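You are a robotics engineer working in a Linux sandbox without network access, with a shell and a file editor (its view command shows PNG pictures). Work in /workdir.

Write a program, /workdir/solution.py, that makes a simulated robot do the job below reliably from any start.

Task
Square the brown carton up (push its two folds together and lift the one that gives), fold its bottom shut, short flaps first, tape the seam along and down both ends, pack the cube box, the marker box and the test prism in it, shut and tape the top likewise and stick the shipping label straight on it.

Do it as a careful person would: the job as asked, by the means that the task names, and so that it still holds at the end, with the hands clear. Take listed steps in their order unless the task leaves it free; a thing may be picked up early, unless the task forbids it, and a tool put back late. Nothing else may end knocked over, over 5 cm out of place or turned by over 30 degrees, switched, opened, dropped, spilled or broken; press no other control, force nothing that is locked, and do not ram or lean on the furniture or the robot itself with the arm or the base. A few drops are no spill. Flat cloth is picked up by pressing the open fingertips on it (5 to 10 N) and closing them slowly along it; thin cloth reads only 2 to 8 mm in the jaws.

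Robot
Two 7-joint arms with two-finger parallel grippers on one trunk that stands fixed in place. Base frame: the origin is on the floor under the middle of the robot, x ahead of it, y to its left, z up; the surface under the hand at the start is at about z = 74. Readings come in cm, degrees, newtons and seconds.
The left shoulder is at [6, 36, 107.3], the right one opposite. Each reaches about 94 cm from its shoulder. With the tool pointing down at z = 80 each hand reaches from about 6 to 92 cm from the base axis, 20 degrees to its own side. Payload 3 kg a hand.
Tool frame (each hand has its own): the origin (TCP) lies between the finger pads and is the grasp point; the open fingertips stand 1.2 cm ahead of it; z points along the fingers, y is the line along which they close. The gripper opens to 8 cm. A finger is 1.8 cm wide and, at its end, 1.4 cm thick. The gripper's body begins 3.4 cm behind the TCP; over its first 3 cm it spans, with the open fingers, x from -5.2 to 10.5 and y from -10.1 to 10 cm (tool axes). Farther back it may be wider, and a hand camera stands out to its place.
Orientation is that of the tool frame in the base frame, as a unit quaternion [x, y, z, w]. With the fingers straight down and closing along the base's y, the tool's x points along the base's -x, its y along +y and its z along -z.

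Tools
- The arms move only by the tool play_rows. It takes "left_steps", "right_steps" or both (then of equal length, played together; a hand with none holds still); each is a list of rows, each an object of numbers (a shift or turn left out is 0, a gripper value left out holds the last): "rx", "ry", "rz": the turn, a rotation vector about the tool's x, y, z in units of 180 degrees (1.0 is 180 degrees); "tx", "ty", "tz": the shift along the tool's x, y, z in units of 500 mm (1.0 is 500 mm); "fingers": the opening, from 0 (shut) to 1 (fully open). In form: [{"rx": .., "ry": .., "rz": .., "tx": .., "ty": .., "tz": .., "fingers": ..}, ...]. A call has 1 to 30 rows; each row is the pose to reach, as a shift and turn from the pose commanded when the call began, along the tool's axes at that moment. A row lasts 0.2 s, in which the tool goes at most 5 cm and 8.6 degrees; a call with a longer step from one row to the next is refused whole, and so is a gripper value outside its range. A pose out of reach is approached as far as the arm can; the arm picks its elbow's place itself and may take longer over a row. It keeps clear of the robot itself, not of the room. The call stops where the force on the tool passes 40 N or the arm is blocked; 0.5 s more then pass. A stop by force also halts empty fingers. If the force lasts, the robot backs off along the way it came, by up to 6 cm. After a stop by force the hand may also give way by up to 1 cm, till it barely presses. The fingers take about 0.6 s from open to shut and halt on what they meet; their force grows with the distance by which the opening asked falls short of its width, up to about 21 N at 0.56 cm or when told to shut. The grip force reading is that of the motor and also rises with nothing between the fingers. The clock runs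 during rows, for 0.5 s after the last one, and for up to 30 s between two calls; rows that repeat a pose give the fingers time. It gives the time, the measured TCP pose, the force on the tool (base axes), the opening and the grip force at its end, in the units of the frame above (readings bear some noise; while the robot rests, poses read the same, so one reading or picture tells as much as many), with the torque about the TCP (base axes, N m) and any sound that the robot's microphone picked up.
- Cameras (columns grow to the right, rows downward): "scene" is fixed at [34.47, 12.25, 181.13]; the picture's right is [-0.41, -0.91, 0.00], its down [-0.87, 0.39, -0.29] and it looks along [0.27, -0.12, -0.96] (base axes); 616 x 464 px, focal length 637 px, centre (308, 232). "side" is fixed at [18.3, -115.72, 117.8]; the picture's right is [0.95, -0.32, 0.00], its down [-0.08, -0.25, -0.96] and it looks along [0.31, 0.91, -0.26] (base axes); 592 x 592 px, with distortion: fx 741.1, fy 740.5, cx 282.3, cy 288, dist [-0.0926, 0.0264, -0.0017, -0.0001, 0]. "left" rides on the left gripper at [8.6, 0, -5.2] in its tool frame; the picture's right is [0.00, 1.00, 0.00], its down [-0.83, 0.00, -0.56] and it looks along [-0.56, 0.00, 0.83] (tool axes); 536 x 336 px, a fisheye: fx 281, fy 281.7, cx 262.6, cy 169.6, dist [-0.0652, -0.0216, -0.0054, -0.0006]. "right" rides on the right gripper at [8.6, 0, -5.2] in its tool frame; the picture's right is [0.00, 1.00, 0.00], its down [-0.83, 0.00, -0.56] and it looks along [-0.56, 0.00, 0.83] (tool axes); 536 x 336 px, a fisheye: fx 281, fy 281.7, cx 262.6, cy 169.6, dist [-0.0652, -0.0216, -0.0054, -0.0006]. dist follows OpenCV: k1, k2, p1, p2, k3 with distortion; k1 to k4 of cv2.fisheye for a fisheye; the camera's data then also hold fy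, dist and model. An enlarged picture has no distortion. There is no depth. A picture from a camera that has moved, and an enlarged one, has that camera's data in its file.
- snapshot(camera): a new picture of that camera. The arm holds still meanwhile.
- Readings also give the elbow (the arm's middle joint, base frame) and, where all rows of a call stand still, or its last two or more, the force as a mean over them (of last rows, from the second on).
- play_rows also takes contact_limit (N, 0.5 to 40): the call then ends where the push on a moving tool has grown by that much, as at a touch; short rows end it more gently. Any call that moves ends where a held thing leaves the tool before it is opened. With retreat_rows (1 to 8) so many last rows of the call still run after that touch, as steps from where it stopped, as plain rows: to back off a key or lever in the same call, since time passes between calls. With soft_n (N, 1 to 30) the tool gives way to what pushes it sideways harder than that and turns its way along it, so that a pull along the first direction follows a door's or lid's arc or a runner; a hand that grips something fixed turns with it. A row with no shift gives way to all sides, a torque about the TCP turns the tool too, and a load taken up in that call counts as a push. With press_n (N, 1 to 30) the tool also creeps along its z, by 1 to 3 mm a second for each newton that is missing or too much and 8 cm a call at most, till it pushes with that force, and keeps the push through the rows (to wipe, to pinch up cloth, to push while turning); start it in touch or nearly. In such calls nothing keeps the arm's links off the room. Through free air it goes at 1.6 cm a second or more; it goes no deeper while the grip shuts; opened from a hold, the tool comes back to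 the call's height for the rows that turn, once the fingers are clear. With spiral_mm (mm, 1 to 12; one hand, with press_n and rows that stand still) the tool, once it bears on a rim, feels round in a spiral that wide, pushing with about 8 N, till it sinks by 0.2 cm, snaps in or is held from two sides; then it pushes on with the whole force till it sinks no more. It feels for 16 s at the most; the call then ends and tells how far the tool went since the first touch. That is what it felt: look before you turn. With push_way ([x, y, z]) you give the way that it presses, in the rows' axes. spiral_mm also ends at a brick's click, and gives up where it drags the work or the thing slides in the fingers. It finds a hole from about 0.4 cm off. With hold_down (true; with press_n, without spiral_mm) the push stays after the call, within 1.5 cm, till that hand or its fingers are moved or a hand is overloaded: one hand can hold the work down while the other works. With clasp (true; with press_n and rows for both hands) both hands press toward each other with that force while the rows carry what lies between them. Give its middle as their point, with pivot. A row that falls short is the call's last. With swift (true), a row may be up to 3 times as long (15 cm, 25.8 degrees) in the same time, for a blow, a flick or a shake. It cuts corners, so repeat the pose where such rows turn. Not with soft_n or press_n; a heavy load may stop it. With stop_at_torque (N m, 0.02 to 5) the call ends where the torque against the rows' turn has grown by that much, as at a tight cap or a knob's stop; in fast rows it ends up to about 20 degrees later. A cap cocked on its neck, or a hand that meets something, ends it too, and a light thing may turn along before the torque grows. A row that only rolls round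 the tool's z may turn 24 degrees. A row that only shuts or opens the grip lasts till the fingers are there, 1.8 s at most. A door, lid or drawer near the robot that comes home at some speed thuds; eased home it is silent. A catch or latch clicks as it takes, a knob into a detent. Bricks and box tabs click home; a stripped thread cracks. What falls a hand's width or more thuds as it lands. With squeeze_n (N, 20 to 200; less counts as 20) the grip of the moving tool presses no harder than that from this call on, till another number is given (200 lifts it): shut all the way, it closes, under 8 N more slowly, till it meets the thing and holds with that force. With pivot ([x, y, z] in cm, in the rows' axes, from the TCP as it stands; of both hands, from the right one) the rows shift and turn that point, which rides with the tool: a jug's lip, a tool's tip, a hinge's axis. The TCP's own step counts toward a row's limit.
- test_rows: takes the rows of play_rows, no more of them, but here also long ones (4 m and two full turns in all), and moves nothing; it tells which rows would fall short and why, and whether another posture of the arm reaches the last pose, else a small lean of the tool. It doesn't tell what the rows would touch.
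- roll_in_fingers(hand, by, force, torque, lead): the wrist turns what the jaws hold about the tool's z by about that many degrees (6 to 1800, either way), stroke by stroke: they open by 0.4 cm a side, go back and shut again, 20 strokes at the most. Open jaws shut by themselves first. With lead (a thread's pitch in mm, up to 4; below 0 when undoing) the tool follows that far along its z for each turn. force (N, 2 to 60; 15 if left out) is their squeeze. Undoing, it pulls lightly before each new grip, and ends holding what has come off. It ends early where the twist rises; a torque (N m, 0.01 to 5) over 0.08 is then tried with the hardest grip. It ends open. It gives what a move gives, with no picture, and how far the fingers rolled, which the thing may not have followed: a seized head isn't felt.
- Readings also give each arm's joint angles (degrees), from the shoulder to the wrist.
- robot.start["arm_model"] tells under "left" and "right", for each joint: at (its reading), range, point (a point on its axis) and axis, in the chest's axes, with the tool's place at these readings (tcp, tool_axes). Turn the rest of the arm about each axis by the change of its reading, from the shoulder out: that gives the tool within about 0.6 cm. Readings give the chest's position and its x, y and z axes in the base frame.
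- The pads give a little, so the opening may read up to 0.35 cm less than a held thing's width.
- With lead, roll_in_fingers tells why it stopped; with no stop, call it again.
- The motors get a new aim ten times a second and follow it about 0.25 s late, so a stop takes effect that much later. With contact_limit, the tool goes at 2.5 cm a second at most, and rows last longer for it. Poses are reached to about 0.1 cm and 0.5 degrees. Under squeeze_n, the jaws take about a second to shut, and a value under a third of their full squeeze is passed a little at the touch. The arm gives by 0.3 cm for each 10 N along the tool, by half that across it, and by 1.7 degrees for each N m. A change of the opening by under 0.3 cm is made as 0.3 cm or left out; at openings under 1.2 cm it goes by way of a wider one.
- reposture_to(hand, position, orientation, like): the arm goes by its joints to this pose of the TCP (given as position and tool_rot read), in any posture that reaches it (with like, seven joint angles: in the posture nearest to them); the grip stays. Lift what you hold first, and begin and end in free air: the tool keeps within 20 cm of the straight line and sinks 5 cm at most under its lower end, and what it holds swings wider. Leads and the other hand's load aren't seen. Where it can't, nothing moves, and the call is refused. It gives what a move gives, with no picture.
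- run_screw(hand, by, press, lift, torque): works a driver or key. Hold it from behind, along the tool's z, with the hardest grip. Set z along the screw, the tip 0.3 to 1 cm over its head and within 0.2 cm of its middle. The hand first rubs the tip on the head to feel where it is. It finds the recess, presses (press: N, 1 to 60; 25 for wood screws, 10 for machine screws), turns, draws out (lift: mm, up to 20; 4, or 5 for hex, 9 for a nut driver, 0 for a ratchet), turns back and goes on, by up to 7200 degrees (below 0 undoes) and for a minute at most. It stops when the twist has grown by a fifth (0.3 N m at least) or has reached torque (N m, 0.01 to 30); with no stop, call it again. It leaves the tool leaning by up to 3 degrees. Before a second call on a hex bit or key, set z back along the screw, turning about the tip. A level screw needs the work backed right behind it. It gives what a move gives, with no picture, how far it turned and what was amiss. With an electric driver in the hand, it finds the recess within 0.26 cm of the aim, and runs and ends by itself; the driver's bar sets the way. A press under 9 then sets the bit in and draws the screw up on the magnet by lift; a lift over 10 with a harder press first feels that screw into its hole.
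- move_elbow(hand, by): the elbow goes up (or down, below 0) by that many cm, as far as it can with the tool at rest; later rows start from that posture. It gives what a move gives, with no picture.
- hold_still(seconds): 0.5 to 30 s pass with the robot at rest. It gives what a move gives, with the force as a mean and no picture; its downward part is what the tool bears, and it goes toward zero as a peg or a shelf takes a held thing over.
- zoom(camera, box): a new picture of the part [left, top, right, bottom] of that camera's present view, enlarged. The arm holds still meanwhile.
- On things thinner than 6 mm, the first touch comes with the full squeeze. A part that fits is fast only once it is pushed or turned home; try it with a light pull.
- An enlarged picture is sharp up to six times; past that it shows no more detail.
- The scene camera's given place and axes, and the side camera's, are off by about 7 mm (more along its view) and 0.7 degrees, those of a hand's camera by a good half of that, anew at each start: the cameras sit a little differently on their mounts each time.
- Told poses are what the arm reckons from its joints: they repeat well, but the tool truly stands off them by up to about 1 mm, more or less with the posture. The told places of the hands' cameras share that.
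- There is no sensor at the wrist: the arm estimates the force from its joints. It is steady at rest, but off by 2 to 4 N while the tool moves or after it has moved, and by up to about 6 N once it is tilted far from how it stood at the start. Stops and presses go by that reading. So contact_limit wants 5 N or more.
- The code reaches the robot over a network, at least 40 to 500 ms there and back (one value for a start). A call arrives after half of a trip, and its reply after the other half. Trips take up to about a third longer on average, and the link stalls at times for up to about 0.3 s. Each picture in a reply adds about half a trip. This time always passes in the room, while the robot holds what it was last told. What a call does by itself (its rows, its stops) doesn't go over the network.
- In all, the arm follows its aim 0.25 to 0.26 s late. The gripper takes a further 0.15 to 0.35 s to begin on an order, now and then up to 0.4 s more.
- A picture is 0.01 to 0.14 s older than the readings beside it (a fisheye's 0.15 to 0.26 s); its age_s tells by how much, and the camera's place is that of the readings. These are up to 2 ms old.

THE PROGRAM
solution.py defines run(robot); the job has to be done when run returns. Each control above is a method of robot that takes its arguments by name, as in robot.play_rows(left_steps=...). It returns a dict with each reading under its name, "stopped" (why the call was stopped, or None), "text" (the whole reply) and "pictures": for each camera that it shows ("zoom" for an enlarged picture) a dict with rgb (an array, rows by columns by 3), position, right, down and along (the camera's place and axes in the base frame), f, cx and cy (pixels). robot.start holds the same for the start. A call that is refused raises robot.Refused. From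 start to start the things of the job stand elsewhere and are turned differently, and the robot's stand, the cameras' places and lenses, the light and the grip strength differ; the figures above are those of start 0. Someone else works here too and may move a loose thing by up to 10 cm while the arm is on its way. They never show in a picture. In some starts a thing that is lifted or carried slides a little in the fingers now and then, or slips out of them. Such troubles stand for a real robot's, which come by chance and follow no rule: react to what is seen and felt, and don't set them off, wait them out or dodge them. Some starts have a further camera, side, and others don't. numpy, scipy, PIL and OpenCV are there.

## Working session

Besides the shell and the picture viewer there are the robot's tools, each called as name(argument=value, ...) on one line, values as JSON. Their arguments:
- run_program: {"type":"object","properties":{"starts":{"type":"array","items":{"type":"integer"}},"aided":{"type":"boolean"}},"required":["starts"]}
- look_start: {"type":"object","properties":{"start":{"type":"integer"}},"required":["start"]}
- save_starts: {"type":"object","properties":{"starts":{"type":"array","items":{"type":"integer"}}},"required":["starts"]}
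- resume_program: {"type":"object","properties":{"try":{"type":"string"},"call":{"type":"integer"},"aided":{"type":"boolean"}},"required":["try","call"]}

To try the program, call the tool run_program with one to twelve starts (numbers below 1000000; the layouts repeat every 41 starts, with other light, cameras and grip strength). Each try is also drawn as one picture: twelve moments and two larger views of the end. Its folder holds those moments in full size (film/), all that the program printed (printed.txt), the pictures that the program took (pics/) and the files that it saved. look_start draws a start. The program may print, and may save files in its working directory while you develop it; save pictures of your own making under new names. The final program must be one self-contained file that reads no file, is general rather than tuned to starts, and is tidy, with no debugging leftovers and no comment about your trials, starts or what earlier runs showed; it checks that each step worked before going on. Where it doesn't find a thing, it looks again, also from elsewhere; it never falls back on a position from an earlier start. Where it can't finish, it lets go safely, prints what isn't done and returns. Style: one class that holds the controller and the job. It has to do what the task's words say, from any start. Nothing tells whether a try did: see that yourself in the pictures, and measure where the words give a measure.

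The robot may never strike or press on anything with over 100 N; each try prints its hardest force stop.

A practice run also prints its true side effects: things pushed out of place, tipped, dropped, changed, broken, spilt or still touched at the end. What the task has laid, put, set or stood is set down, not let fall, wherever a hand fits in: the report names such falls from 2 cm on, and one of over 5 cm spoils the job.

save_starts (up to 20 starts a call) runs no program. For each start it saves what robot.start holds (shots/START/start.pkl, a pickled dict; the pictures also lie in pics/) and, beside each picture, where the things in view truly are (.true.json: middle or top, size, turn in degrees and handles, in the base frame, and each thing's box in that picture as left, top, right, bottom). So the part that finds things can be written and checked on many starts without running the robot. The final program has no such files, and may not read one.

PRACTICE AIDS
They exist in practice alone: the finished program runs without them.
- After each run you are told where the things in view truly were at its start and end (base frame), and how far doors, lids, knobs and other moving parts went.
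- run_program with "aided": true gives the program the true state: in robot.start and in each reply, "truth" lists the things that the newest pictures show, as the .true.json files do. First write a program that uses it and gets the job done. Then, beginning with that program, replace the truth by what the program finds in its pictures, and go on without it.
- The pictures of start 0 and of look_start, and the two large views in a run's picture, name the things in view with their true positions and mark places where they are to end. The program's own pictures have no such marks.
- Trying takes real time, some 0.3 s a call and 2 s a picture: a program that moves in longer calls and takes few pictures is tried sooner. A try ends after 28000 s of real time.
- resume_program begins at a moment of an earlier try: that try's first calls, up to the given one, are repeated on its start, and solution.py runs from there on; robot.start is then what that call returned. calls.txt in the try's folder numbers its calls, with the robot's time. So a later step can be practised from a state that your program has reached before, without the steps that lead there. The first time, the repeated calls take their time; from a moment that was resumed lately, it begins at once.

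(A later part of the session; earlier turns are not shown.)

```bash
cd /workdir; cat src/c_robot.py
```

```text
def other(hand):
    return HANDS[hand == "left"]


class CartonJob:
    """The controller of both arms, and the job."""

    def __init__(self, robot):
        self.robot, self.now = robot, robot.start
        origin, axes = np.array(self.now["chest position"]), np.array(self.now["chest axes"])
        self.arm = {hand: arm_model(self.now["arm_model"][hand], origin, axes) for hand in HANDS}
        self.aim = {hand: self.pose(hand) for hand in HANDS}
        self.camera = {hand: self.camera_of(hand, self.now["pictures"][hand]) for hand in HANDS}
        self.columns = [block(arm.point[0] - 15 * Z, np.eye(3), (16, 16, 44)) for arm in self.arm.values()]
        self.columns.append(block(origin - 20 * X, np.eye(3), (12, 12, 200)))
        self.things = {}
        self.near_edge, self.right_end, self.left_end = 20.0, -90.0, 70.0
        self.gun = self.gun_home = self.carton = self.label = self.leaflet = self.station = None
        self.items, self.sounds, self.barred = {}, [], []
        self.held, self.taken_at = dict.fromkeys(HANDS), {}
        self.lower, self.label_side = OPEN, 1

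    # ------------------------------------------------------------ readings and plain moves

    def call(self, control, **arguments):
        reply = getattr(self.robot, control)(**arguments)
        if "left_position" in reply:
            self.now = reply
        self.sounds += re.findall(r"\w+", " ".join(re.findall(r"heard: (.*)", reply["text"])))
        for hand in HANDS:
            emptied = self.held[hand] != "label" and self.opening(hand) < 1
            told = "the held thing left" in reply["text"] and f"({other(hand)} hand)" not in reply["text"]
            if self.held[hand] and (emptied or told):
                name = self.held[hand]
                self.carry(hand)
                self.aim = {each: self.pose(each) for each in HANDS}
                raise Stopped(f"the {name} slipped out of the hand")
        return reply

    def pose(self, hand):
        return vec(*self.now[hand + "_position"]), Rotation.from_quat(self.now[hand + "_tool_rot"]).as_matrix()

    def joints(self, hand):
        return vec(*self.now[hand + "_joint angles"])

    def force(self, hand):
        return vec(*self.now.get(hand + "_mean force", self.now[hand + "_force"]))

    def opening(self, hand):
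        return self.now[hand + "_grip_width"]

    def wait(self, seconds):
        self.call("hold_still", seconds=seconds)

    def try_move(self, step=3.5, swing=7.5, rest=2, options=None, **paths):
        """Take the hands through poses, each with an opening or not; gives the reason if they stopped."""
        count = max(len(path) for path in paths.values())
        paths = {hand: [self.aim[hand], *path] + [path[-1]] * (count - len(path)) for hand, path in paths.items()}
        rows = {hand: path[1:] + path[-1:] * rest for hand, path in in_steps(paths, step, swing).items()}
        while any(rows.values()):
            size = min(next((i for i, row in enumerate(path[:30]) if angle_between(self.aim[hand][1], row[1]) > 160),
                            min(len(path), 30)) for hand, path in rows.items())
            steps = {hand + "_steps": [self.row(hand, *row) for row in path[:size]] for hand, path in rows.items()}
            try:
                reply = self.call("play_rows", **steps, **(options or {}))
            except self.robot.Refused as refusal:
                return str(refusal)
            trouble = reply["stopped"] or ("a pose is out of reach" if "out of reach" in reply["text"] else None)
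            if trouble:
                self.aim.update({hand: self.pose(hand) for hand in (HANDS if reply["stopped"] else rows)})
                brushed = re.search(r"row (\d+) \(\w+ hand\): the held thing left", trouble)
                if not brushed:
                    return trouble
                size = int(brushed[1])
            else:
                self.aim.update({hand: path[size - 1][:2] for hand, path in rows.items()})
            rows = {hand: path[size:] for hand, path in rows.items()}
        return None

    def move(self, **arguments):
        trouble = self.try_move(**arguments)
        if trouble:
            raise Stopped(f"a move was stopped ({trouble})")

    def attempt(self, action, *arguments, **named):
        """Do an action; if it is stopped, take the hands clear. Tells whether it ran to its end."""
        try:
            action(*arguments, **named)
        except Stopped:
            self.back_off()
            return False
        return True

    def back_off(self):
        """Draw the hands back along their fingers, and up."""
        for hand in HANDS[::-1]:
            position, axes = self.aim[hand]
            if self.held[hand] is None and self.now[hand + "_gripper_force"] > 5:
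                self.try_move(**{hand: [(position, axes, min(self.opening(hand) + 2.5, 8))]})
            back, clear = position - 3 * axes[:, 2], TABLE + (38 if self.held[hand] == "tape gun" else 27)
            if position[2] < clear:
                self.try_move(step=1.5, **{hand: [(back, axes), (back + Z * max(clear - back[2], 0), axes)]})

    def row(self, hand, position, axes, opening=None):
        start, start_axes = self.aim[hand]
        shift = start_axes.T @ (position - start) / 50
        twist = Rotation.from_matrix(start_axes.T @ axes).as_rotvec() / np.pi
        row = dict(zip(("tx", "ty", "tz", "rx", "ry", "rz"), map(float, (*shift, *twist))))
        return row if opening is None else {**row, "fingers": float(opening) / 8}

    def grip(self, **openings):
        self.move(**{hand: [(*self.aim[hand], opening)] for hand, opening in openings.items()})

    def withdraw(self, step=2.5, **shifts):
        self.move(step=step, rest=0, **{hand: [shifted(self.aim[hand], by)] for hand, by in shifts.items()})

    # ------------------------------------------------------------ choosing postures and getting there

    def boxes(self, *without):
        return [box for name, boxes in self.things.items() if name not in without for box in boxes]

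    def room_gap(self, hand, q, count=None, past_other=False):
        """Least gap to the room of the first `count` spheres of the arm, for each posture."""
        arm = self.arm[hand]
        balls, radius = arm_balls(arm, q)[..., :count, :], arm.radius[:count]
        gap = np.minimum(self.left_end + 8 - balls[..., 1], balls[..., 2] - TABLE)
        for box in self.boxes():
            gap = np.minimum(gap, distance_to(balls, box))
        for i, column in enumerate(self.columns):
            first = 7 if i == HANDS.index(hand) else 0
            gap[..., first:] = np.minimum(gap[..., first:], distance_to(balls[..., first:, :], column))
        gap = np.minimum((gap - radius).min(-1), (arm.limits[3, 1] - 8 - q[..., 3]) / 2)
        if count is None:
            own = ball_gap(balls[..., LINK_BALLS + 2:, :], radius[LINK_BALLS + 2:], balls[..., :8, :], radius[:8])
            gap = np.minimum(gap, 2 + own.min((-1, -2)))
        if past_other:
            second = self.arm[other(hand)]
            fixed = arm_balls(second, self.joints(other(hand)))
            gap = np.minimum(gap, ball_gap(balls, radius, fixed, second.radius).min((-1, -2)) - 1.5)
        return gap

    def rate(self, hand, poses, q):
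        """The joint traces along the poses from the postures q, and what each costs in room, joint range and speed."""
        arm = self.arm[hand]
        trace, short = follow(arm, q, poses)
        margin = np.minimum(trace - arm.limits[:, 0], arm.limits[:, 1] - trace).min((0, 2))
        speed = np.abs(np.diff(trace, axis=0, prepend=trace[:1])).max((0, 2))
        gap = self.room_gap(hand, trace, LINK_BALLS).min(0)
        strain = np.maximum([4 - gap, 4 - margin / 5, speed / 5 - 3], 0) ** 2
        return trace, (strain.sum(0) + 0.06 / (agility(arm, trace).min(0) ** 2 + 0.002) + 100 * np.maximum(short - 0.3, 0)
                       + np.abs(q - self.joints(hand)) @ (1, 1, 1, 0.5, 0.6, 0.5, 0.3) / 150 + 25 * self.is_barred(hand, q))

    def is_barred(self, hand, q):
        """For each posture, whether it is like one to which the arm has just found no way."""
        return sum(np.abs(q - goal).max(1) < 30 for each, goal in self.barred if each == hand) > 0

    def ways(self, hand, poses, scatter=None):
        """The best joint traces along the poses, and their costs; from any posture, or within `scatter` degrees of the present."""
        arm, now, random = self.arm[hand], self.joints(hand), np.random.default_rng(0)

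        def round_about(q, degrees):
            return solve(arm, q + random.normal(0, degrees, q.shape), poses[0], 10)[0]

        if scatter is not None:
            q = np.vstack([now, round_about(np.tile(now, (40, 1)), scatter)]) if scatter else now[None]
            trace, cost = self.rate(hand, poses, q[np.abs(q - now).max(1) <= 2 * scatter])
            best = np.argsort(cost)[:24]
            return trace[:, best], cost[best]
        q = postures(arm, poses[0], now)
        if not len(q):
            return np.tile(now, (len(poses), 1, 1)), vec(1e4)
        trace, cost = self.rate(hand, poses, q)
        if 7 < cost.min() < 500:
            more = self.rate(hand, poses, round_about(np.repeat(q[np.argsort(cost)[:5]], 12, 0), 7))
            trace, cost = np.hstack([trace, more[0]]), np.hstack([cost, more[1]])
        order = np.argsort(cost)
        best = order[np.sort(np.unique(np.round(trace[0, order] / 24), axis=0, return_index=True)[1])][:24]
        return trace[:, best], cost[best]

    def plan(self, keep=None, **paths):
        """The cost of the best postures from which the hands can follow the paths, and the traces of those postures.

        `keep` tells for a hand within how many degrees of its present posture it has to begin.
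        """
        count = max(len(path) for path in paths.values())
        poses = in_steps({hand: list(path) + [path[-1]] * (count - len(path)) for hand, path in paths.items()}, 4.5, 9)
        found = {hand: self.ways(hand, path, (keep or {}).get(hand)) for hand, path in poses.items()}
        if len(found) == 1:
            (hand, (trace, cost)), = found.items()
            return cost[0], {hand: trace[:, 0]}
        (left, left_cost), (right, right_cost) = found["left"], found["right"]
        some = np.linspace(0, len(left) - 1, min(len(left), 40)).astype(int)
        gap = ball_gap(arm_balls(self.arm["left"], left[some])[:, :, None], self.arm["left"].radius,
                       arm_balls(self.arm["right"], right[some])[:, None], self.arm["right"].radius)
        gap[..., LINK_BALLS:, LINK_BALLS:] = gap[..., LINK_BALLS - 3:, -8:] = gap[..., -8:, LINK_BALLS - 3:] = 99
        cost = left_cost[:, None] + right_cost + np.maximum(5 - gap.min((0, 3, 4)), 0) ** 2
        i, j = np.unravel_index(cost.argmin(), cost.shape)
        return cost[i, j], {"left": left[:, i], "right": right[:, j]}

    def prepare(self, *choices):
        """Bring the hands to the start of the best of these sets of paths; gives its number."""
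        for _ in range(4):
            plans = [self.plan(**paths) for paths in choices]
            best = int(np.argmin([cost for cost, _ in plans]))
            cost, traces = plans[best]
            if cost > 60:
                raise RuntimeError("the arms have no posture for the next move")
            if len(traces) == 1:
                (hand, trace), = traces.items()
                if self.room_gap(hand, trace, past_other=True).min() < min(3, self.room_gap(hand, trace).min()):
                    self.retire(other(hand))
            if self.travel({hand: trace[0] for hand, trace in traces.items()}):
                self.aim.update({hand: self.pose(hand) for hand in traces})
                return best
        raise RuntimeError("an arm finds no clear way")

    def first_in_reach(self, choices):
        """The first of these sets of paths that the arms follow with ease, or else the best."""
        costs = []
        for paths in choices:
            costs.append(self.plan(**paths)[0])
            if costs[-1] < 20:
                break
        return choices[int(np.argmin(costs))]

    def swing_elbow(self, hand, *moves):
        """With the tool at rest, raise or lower the elbow to where the arm makes the coming moves best."""
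        arm = self.arm[hand]
        paths = joined({each: [self.aim[each]] for each in HANDS}, *moves)
        axes, shift = chain(arm, np.array([self.joints(hand), self.plan({hand: 15, other(hand): 0}, **paths)[1][hand][0]]))
        rise = np.diff((axes[:, 3] @ arm.point[3] + shift[:, 3])[:, 2])[0]
        if abs(rise) > 1:
            self.call("move_elbow", hand=hand, by=float(rise))

    def route(self, hand, goal, seed=0):
        """Postures by way of which the arm gets to the goal clear of everything, or None."""
        arm, start, random = self.arm[hand], self.joints(hand), np.random.default_rng(seed)
        ends = self.room_gap(hand, np.array([start, goal]), past_other=True)
        if ends[1] < min(0.5, self.room_gap(hand, goal[None])[0]):
            return None
        knots = np.linspace(start, goal, 4)[None]
        for scatter in (0, 25, 15, 40, 15, 8)[seed > 0:]:
            knots = np.repeat(knots, 100 if scatter else 1, 0)
            knots[1:, 1:3] += scatter * (random.normal(size=(len(knots) - 1, 2, 7)) * 0.6
                                         + random.normal(size=(len(knots) - 1, 1, 7)) * 0.8) * vec(1, 0.7, 1, 0.7, 1, 1, 1)
            knots[:, 1:3] = np.clip(knots[:, 1:3], arm.limits[:, 0] + 5, arm.limits[:, 1] - 5)
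            q = np.concatenate([np.linspace(knots[:, i], knots[:, i + 1], 9, axis=1) for i in range(3)], 1)
            way = np.cumsum(np.abs(np.diff(q, axis=1, prepend=q[:, :1])).max(2), 1)
            wanted = np.minimum(3.5, np.minimum(ends[0] + way / 20, ends[1] + (way[:, -1:] - way) / 20))
            lack = np.maximum(wanted - self.room_gap(hand, q, past_other=True), 0).max(1)
            lack[0] += seed > 0 and scatter == 25
            best = np.argmin(lack * 100 + way[:, -1])
            knots = knots[best:best + 1]
            if lack[best] < 0.5:
                return knots[0] if scatter else knots[0, ::3]
        return knots[0] if lack[best] < 2 else None

    def travel(self, goals):
        """Bring the arms into these postures in turn, making room if need be; tells whether they got there."""
        orders = dict.fromkeys((tuple(goals), tuple(goals)[::-1]))
        for make_room in (False, True):
            for order in orders:
                if make_room:
                    self.retire(other(order[0]))
                failed = next((hand for hand in order if not self.go_round(hand, goals[hand])), None)
                if not failed:
                    self.barred.clear()
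                    return True
        self.barred.append((failed, goals[failed]))
        return False

    def go_round(self, hand, goal):
        """Take the arm to the posture by a clear route, if it has one that the robot accepts."""
        for seed in range(5):
            knots = self.route(hand, goal, seed)
            if knots is None:
                return False
            try:
                for a, b in zip(knots, knots[1:]):
                    self.swing(hand, a, b)
            except self.robot.Refused:
                continue
            return True
        return False

    def swing(self, hand, a, b):
        """Go by the joints from posture a to b, in legs that keep near a straight line."""
        arm = self.arm[hand]
        points = [tool_pose(arm, q)[0] for q in (a, (a + b) / 2, b)]
        bow = np.linalg.norm(points[1] - (points[0] + points[2]) / 2)
        if bow > 6 or points[1][2] < min(points[0][2], points[2][2]) - 2 or np.abs(b - a)[:6].max() > 80:
            self.swing(hand, a, (a + b) / 2)
            self.swing(hand, (a + b) / 2, b)
        elif np.abs(b - self.joints(hand)).max() > 0.7:
            position, axes = tool_pose(arm, b)
            reply = self.call("reposture_to", hand=hand, position=position.tolist(), like=b.tolist(),
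                              orientation=Rotation.from_matrix(axes).as_quat().tolist())
            self.aim[hand] = self.pose(hand)
            if reply["stopped"]:
                raise Stopped(f"an arm was stopped on its way ({reply['stopped']})")

    def lookout(self, hand, target):
        """A pose, out of the other hand's way, whose camera looks at the target."""
        side = unit(vec(-16, 26 if hand == "left" else -26, 0))
        return vec(*target[:2], TABLE + 41) + side * 27, frame(leaning(side, 8), x=side)

    def lookout_posture(self, hand, target):
        arm = self.arm[hand]
        q = postures(arm, self.lookout(hand, target), arm.zero)
        cost = np.abs(q - arm.zero) @ (1, 1, 1, 0.5, 1, 0.5, 0.3) + 20 * np.maximum(4 - self.room_gap(hand, q), 0) ** 2
        return q[np.argmin(cost + 300 * self.is_barred(hand, q))]

    def go_to_lookouts(self):
        for _ in range(4):
            try:
                if self.travel({hand: self.lookout_posture(hand, self.station.at) for hand in HANDS}):
                    return
            except Stopped:
                self.back_off()
        raise RuntimeError("an arm finds no clear way")

    def retire(self, hand):
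        """Take the arm out to its own side, if it finds a way."""
        self.go_round(hand, self.lookout_posture(hand, vec(58, 5 if hand == "left" else -25, 0)))

    def carry(self, hand, name=None, balls=()):
        """Note what the hand holds, with spheres (place in the tool frame, radius) that cover it."""
        arm = self.arm[hand]
        self.held[hand], self.taken_at[hand] = name, self.aim[hand]
        for i, (at, radius) in enumerate((list(balls) + HAND_BALLS[-8:])[:8]):
            arm.ball[i - 8], arm.radius[i - 8] = arm.tcp + arm.tool @ at, radius
        self.things.pop(name, None)
```

```bash
cd /workdir; cat src/f_fold.py src/h_pack.py
```

```text
    # ------------------------------------------------------------ folding flaps

    def hinge(self):
        """The middle between the folds of the upper long flaps."""
        return self.carton.at + Z * hinge_height(self.lower)

    def work_on_flaps(self, action, wanted, flaps, trouble):
        """Do an action till the pictures show these upper flaps near the angles wanted."""
        for _ in range(3):
            before = self.carton.flaps
            wanted = [wanted[i] if i in flaps else before[i] for i in range(4)]
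            self.attempt(action)
            now = self.look_at_upright(self.lower, wanted, before).flaps
            if all(now[i] / wanted[i] > 1 - 14 / abs(wanted[i]) for i in flaps):
                return
        raise RuntimeError(trouble)

    def at_long_flaps(self, path, leans):
        """Bring a hand to each long flap, with the leans that suit the arms best; gives their paths."""
        choices = [{"left": path(2, left), "right": path(0, right)} for left, right in leans]
        return choices[self.prepare(*choices)]

    def splay(self):
        """Bend both long flaps outward, so that the hands can get at the short ones and into the carton."""
        carton, hinge = self.carton, self.hinge()

        def path(flap, leans):
            side = carton.v * (flap - 1)

            def pose(angle, reach=6.5, inset=0.0):
                lean = np.interp(angle, (10, 60), leans)
                axes = frame(leaning(side, lean), x=side)
                inset += (FLAP - reach) * sin(max(lean - angle, 0))
                tip = hinge + side * (WIDTH / 2 + reach * sin(angle) - inset) + Z * reach * cos(angle)
                return tip - axes @ (0.9, 0, TIP), axes, 0

            start = pose(0, inset=1.3)
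            return [shifted(start, -7 * start[1][:, 2]), start, *(pose(a) for a in np.linspace(0, 90, 13)),
                    *(pose(a, 6.5 + (90 - a) / 25) for a in np.linspace(80, 20, 6)), shifted(pose(20), 8 * Z)]

        paths = self.at_long_flaps(path, (((0, 0), (20, 0)), ((0, -15), (20, 0))))
        self.move(step=1.5, **stretch(paths, 0, 2))
        self.move(step=1, **stretch(paths, 2, 15))
        self.move(step=1.5, **stretch(paths, 15, None))
        self.note_carton(carton, upright_shape(90, self.lower, (-50, 0, -50, 0)))

    def spread_long_flaps(self):
        self.work_on_flaps(self.splay, (-47, 0, -47, 0), (0, 2), "the long flaps do not stay out of the way")

    def fold_short_flap(self, end):
        """Take the flap at that end (1 or -1) down by its edge; then pinch it toward its wall, so that it stays level."""
        carton = self.carton
        inward, axes = -end * carton.u, frame(-Z, x=-carton.v)
        hinge = self.hinge() - CARD * Z - inward * LENGTH / 2 + carton.v * 2

        def pose(angle, reach, offset, opening=0.0, press=0.15):
            way, face = inward * sin(angle) + Z * cos(angle), Z * sin(angle) - inward * cos(angle)
            return hinge + way * reach + face * CARD + inward * (offset - opening / 2) + Z * (TIP - press), axes, opening

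        def by_edge(angle):
            if angle > 90:
                return pose(angle, SHORT_FLAP - 2, 1.4)
            return pose(angle, SHORT_FLAP, -0.6, press=np.interp(angle, (25, 60), (0.35, 0.15)))

        def by_face(angle):
            if angle < 90:
                return pose(angle, 5.8, -1.4, 6.5)
            return pose(angle, 4.4, 0, np.interp(angle, (132, 150, 153), (6.5, 2.8, 2.4)))

        above = [shifted(by_edge(0), 7 * Z), shifted(by_edge(0), 1.5 * Z)]
        first = [by_edge(a) for a in (*range(0, 121, 6), *range(110, 50, -10))] + [shifted(by_edge(60), 1.5 * Z)]
        second = [by_face(a) for a in (*range(50, 131, 5), *range(132, 154, 3))]
        back = second[-9::-2] + [shifted(second[0], 10 * Z)]
        if carton.flaps[2 - end] < 45:
            self.prepare({"right": above + first + second + back})
            self.move(step=2, right=above)
            self.move(step=0.4, right=first[:1])
            self.move(step=0.9, right=first[1:] + [shifted(first[-1], Z)])
        else:
            self.prepare({"right": back[::-1] + back})
        self.move(step=2, right=[shifted(second[0], 3 * Z)])
        self.move(step=0.9, right=second)
        self.wait(8)
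        self.grip(right=6.5)
        self.move(step=1.5, right=back)

    def fold_short_flaps(self):
        for end in (1, -1):
            self.work_on_flaps(lambda: self.fold_short_flap(end), SHUT, [2 - end], "a short flap does not stay down")

    def sweep_long_flaps(self):
        """Sweep both long flaps in at once; slowly where they meet the corners of the short ones."""
        carton, hinge = self.carton, self.hinge()

        def path(flap, leans):
            side, splayed = carton.v * (flap - 1), min(carton.flaps[flap], -5)

            def pose(angle, off=0.0):
                axes = frame(leaning(side, np.interp(angle, (-45, -10, 0, 20, 45), (leans[0], 0, 0, 0.65 * leans[1], leans[1]))), x=side)
                way, face = Z * cos(angle) - side * sin(angle), side * cos(angle) + Z * sin(angle)
                root = hinge + side * (WIDTH / 2 + off) + face * CARD - way * np.interp(angle, (-47, -20), (0, 0.15))
                if angle <= 0:
                    return root + way * FLAP + axes @ (0.9, 0, 1.5 - TIP), axes, 0
                edge = 0.9 * np.clip(axes[:, 0] @ face * 8, -1, 1)
                return root + way * np.interp(angle, (20, 60), (6.5, 4.7)) + axes @ (edge, 0, -TIP), axes, 0

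            angles = np.linspace(splayed, 0, 10).tolist() + [*range(5, 86, 5), 92]
            return [shifted(pose(splayed, 1.5), 8 * Z), pose(splayed, 1.5), *map(pose, angles),
                    *map(pose, (60, 45, 30)), shifted(pose(30), 8 * Z + 5 * side)]

        paths = self.at_long_flaps(path, (((0, 30), (0, 35)), ((0, 15), (0, 45)), ((-10, 5), (0, 50))))
        self.move(step=2, **stretch(paths, 0, 2))
        self.move(step=1, rest=0, **stretch(paths, 2, 15))
        self.move(step=0.13, rest=0, **stretch(paths, 15, 21))
        self.move(step=1, **stretch(paths, 21, -4))
        self.wait(10)
        self.move(step=1.5, **stretch(paths, -4, None))

    def fold_long_flaps(self):
        """Fold the long flaps in; if the short ones are in their way, fold those again first."""
        for least in (43, 43, 40, 36):
            before = self.carton.flaps
            self.attempt(self.sweep_long_flaps)
            flaps = self.look_at_upright(self.lower, FOLDED, before, (-10, 85, -10, 85)).flaps
            if min(flaps[::2]) > least:
                return
            if -35 < max(flaps[::2]) < 15:
                self.spread_long_flaps()
                self.fold_short_flaps()
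        raise RuntimeError("the long flaps do not fold in")

    def swivel(self, yaw):
        """Turn the standing carton on the spot, between the open fingers of both hands at its end walls."""
        carton, hinge = self.carton, self.hinge()

        def path(end):
            def pose(turned, off):
                out = end * turn(Z, turned)[:, 0]
                axes = frame(leaning(out, 22), x=out)
                return hinge - 2 * Z + out * (LENGTH / 2 + CARD + off) - axes @ (-0.9, 0, TIP), axes, 8

            return [shifted(pose(carton.yaw, 4), 9 * Z), pose(carton.yaw, 1.5), *(pose(a, -0.15) for a in np.linspace(carton.yaw, yaw, 9)),
                    pose(yaw, 1.5), shifted(pose(yaw, 4), 9 * Z)]

        paths = {"left": path(-1), "right": path(1)}
        self.prepare(paths)
        self.move(step=2, **stretch(paths, 0, 2))
        self.move(step=0.6, **stretch(paths, 2, -1))
        self.note_carton(place(*carton.at[:2], yaw), carton.shape)
        self.move(step=2, **stretch(paths, -1, None))

    # ------------------------------------------------------------ packing

    @staticmethod
    def at_item(name, item, end):
        """The tool's pose when it holds the item, with the camera raised over that end (1 or -1) of it."""
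        return item.at + Z * PACKING[name].grip, frame(leaning(-end * item.u, PACKING_LEAN), x=end * item.u)

    def ways_to_take(self, name, item, margin):
        """The left hand's ways down to the item that are in reach, and leave that much room for the hand and the lifted item."""
        length, width, boxes = *ITEMS[name][:2], self.boxes(name)
        rim = [(x, y * side, z) for x, y in ((-length / 2, width / 2), (length / 2, width / 2), (-1, width / 2 + 2.5), (1, width / 2 + 2.5))
               for side in (-1, 1) for z in (1.5, FEEDER_HEIGHT)]
        if min(distance_to(item.at + rim @ item.axes.T, box).min() for box in boxes) < margin - 0.3:
            return []
        grasps = [self.at_item(name, item, end) for end in (1, -1)]
        ways = [{"left": [shifted(grasp, 13 * Z), grasp]} for grasp in grasps if hand_gap([grasp], boxes) > margin]
        return [way for way in ways if self.plan(**way)[0] < 25]

    def way_to_free_place(self, name):
        """The shortest clear way over the table to a place where the item can be taken, or None."""
        item, half, boxes = self.items[name], vec(*ITEMS[name][:2]) / 2, self.boxes(name)
        room = min(self.footprint_gap(item, -half, half, boxes), 0.5) - 0.1
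        shoulder = self.arm["left"].point[1]
        reach = max(np.linalg.norm(item.at - shoulder), 82)
        moves = [(far, by) for far in (3, 5, 7, 10, 14) for by in (0, 30, -30, 60, -60, 90, -90)]
        for far, by in sorted(moves, key=lambda move: move[0] + abs(move[1]) / 7):
            for shift in disc(0, 0, far, 0)[::2]:
                way = [place(*(item.at + share * shift)[:2], item.yaw + share * by) for share in np.linspace(0, 1, 6)]
                if (self.on_table(way[-1].at - 4 * X + 3 * Y) and np.linalg.norm(way[-1].at - shoulder) < reach
                        and self.ways_to_take(name, way[-1], 1.2)
                        and min(self.footprint_gap(spot, -half, half, boxes) for spot in way) > room):
                    return way
        return None

    def drag_item(self, name, way):
        """Press both fingertips on the item and slide it along the way."""
        length, width, height = ITEMS[name][:3]

        def path(yaw):
            opening = np.interp(abs(sin(yaw)), (0.5, 1), (0, length - 4))
            steps = [(way[0], -4, 8), (way[0], 0, 1), *((spot, 0, -0.35) for spot in way), (way[-1], 0, 1), (way[-1], -4, 8)]
            return [(spot.at + (back, 0, height + TIP + up), frame(-Z, x=turn(Z, yaw) @ spot.u), opening) for spot, back, up in steps]

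        paths = [path(yaw) for yaw in (90, -90, 0, 180, 30, -30, 150, -150)]
        paths.sort(key=lambda path: -min(hand_gap(path, self.boxes(name)), 0.2))
        poses = self.first_in_reach([{"left": path} for path in paths])["left"]
        self.prepare({"left": poses})
        self.move(step=2, left=poses[:2])
        self.move(step=0.3, left=poses[2:3])
        self.move(step=0.6, swing=5, left=poses[3:-1])
        self.note_item(name, way[-1])
        self.move(step=2, left=[(*poses[-1][:2], 8)])

    def in_carton(self, along, height, roll=0.0):
        """The tool's pose in the carton: the camera over the near long wall, the wrist clear of the short flap.

        A roll swings the fingers toward the near end.
        """
        carton = self.carton
        away = turn(Z, -12) @ carton.v
        return (carton.at + carton.u * along - 0.7 * carton.v + Z * height,
                turn(away, roll) @ frame(leaning(away, PACKING_LEAN), x=-away))

    def look_for_item(self, name):
        """Search the left part of the table from several places."""
        for x, y in ((0, 14), (0, 30), (16, 22), (0, -5)):
            axes = frame(leaning(X, 15), x=-X)
            self.prepare({"left": [(vec(max(self.near_edge + 14, 50) + x, y, TABLE + 34), axes)]})
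            self.wait(0.5)
            item = self.find_item([self.picture("left")], name)
            if item:
                return self.note_item(name, item)
        raise Unseen(f"the {name} is not to be seen")

    def hover_over_item(self, name):
        """Bring the left hand over the item, as it lies now; gives the pose that takes it."""
        for margin in (0.3, 0.3, 0.3, 0.3, 0, -1, -2, -3):
            if name not in self.items:
                self.look_for_item(name)
            before = self.items[name]
            ways = self.ways_to_take(name, before, margin)
            self.prepare(*(ways or ({"left": [shifted(self.at_item(name, before, end), 13 * Z)]} for end in (1, -1))))
            self.wait(0.5)
            item = self.find_item([self.picture("left")], name)
            if item is None:
                del self.items[name]
                continue
            self.note_item(name, item)
            if np.linalg.norm(item.at - before.at) < 1 and abs(wrap(item.yaw - before.yaw, 180)) < 10:
                if ways:
                    return self.at_item(name, item, np.sign(item.u @ self.aim["left"][1][:, 0]))
                way = self.way_to_free_place(name)
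                if way:
                    self.drag_item(name, way)
        raise Stopped(f"the {name} does not lie still")

    def take_item(self, name):
        length, width = ITEMS[name][:2]
        grasp = self.hover_over_item(name)
        self.move(step=2.5, left=[(*shifted(grasp, 5 * Z), min(width + 3, 8))])
        self.move(step=0.5, options={"contact_limit": 10}, left=[grasp])
        self.grip(left=0)
        if not -0.8 < self.opening("left") - width < 0.4:
            self.grip(left=8)
            raise Stopped(f"the {name} is not in the hand")
        along = grasp[1].T @ self.items.pop(name).u
        self.carry("left", name, [(along * length * share, 3) for share in (-0.3, 0, 0.3)])
        self.withdraw(left=14 * Z)

    def stow_item(self, name):
        """Set the held item down in the carton; one that goes to the end is then pushed on, to make room for the fingers."""
        spot, carton = PACKING[name], self.carton
        height = spot.floor + spot.grip * cos(spot.roll) + ITEMS[name][1] / 2 * sin(spot.roll) + 0.2
        path = [self.in_carton(0, 26), self.in_carton(0, 14), self.in_carton(0, height + 3),
                self.in_carton(spot.along, height + 1.5, spot.roll), self.in_carton(spot.along, height, spot.roll)]
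        push = [self.in_carton(0, 6.5), self.in_carton(1.7, 6, -13), self.in_carton(1.7, 3.5, -13), self.in_carton(0.4, 3.4)]
        self.things["carton"] = [slab(solid) for solid in standing_at(carton.shape[::3] + carton.shape[2::3], *carton.at[:2], carton.yaw)]
        self.prepare({"left": path + push * (spot.roll > 0)})
        self.move(step=0.5, swing=3, options={"contact_limit": 15}, left=path[1:-1])
        self.try_move(step=0.3, options={"contact_limit": 8}, left=path[-1:])
        self.carry("left")
        self.grip(left=ITEMS[name][1] + 0.9)
        self.move(step=1, swing=4, left=path[:1:-1])
        if spot.roll:
            self.move(step=1, swing=4, left=[(*pose, 0) for pose in push[:2]])
            self.try_move(step=0.4, options={"contact_limit": 8}, left=push[2:3])
            self.move(step=0.4, swing=2, left=[(*push[3], 2)] + [(*push[3], opening) for opening in range(3, 9)])
            self.grip(left=6)
        self.move(step=2, left=path[1::-1])

    def lies_in_carton(self, name):
        """Look down into the carton for the item's colour."""
        carton = self.carton
        self.prepare({"left": [(carton.at - 2 * carton.v + 33 * Z, frame(leaning(carton.v, 25), x=-carton.v))]})
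        self.grip(left=8)
        view = self.picture("left")
        floor = np.stack(np.meshgrid(np.arange(-10, 10, 0.5), np.arange(-7, 7, 0.5), [4]), -1)[:, :, 0]
        return sample(colour_mask(view, *ITEMS[name][3]), project(view, carton.at + floor @ carton.axes.T)).sum() / 4 > 8

    def pack_item(self, name):
        for _ in range(5):
            if self.held["left"] or self.attempt(self.take_item, name):
                self.attempt(self.stow_item, name)
                self.look_at_upright(self.lower, self.carton.flaps)
                if not self.held["left"] and self.lies_in_carton(name):
                    return
        raise RuntimeError(f"the {name} could not be packed")

    def pack(self):
        self.spread_long_flaps()
        for name in PACKING:
            self.pack_item(name)
```

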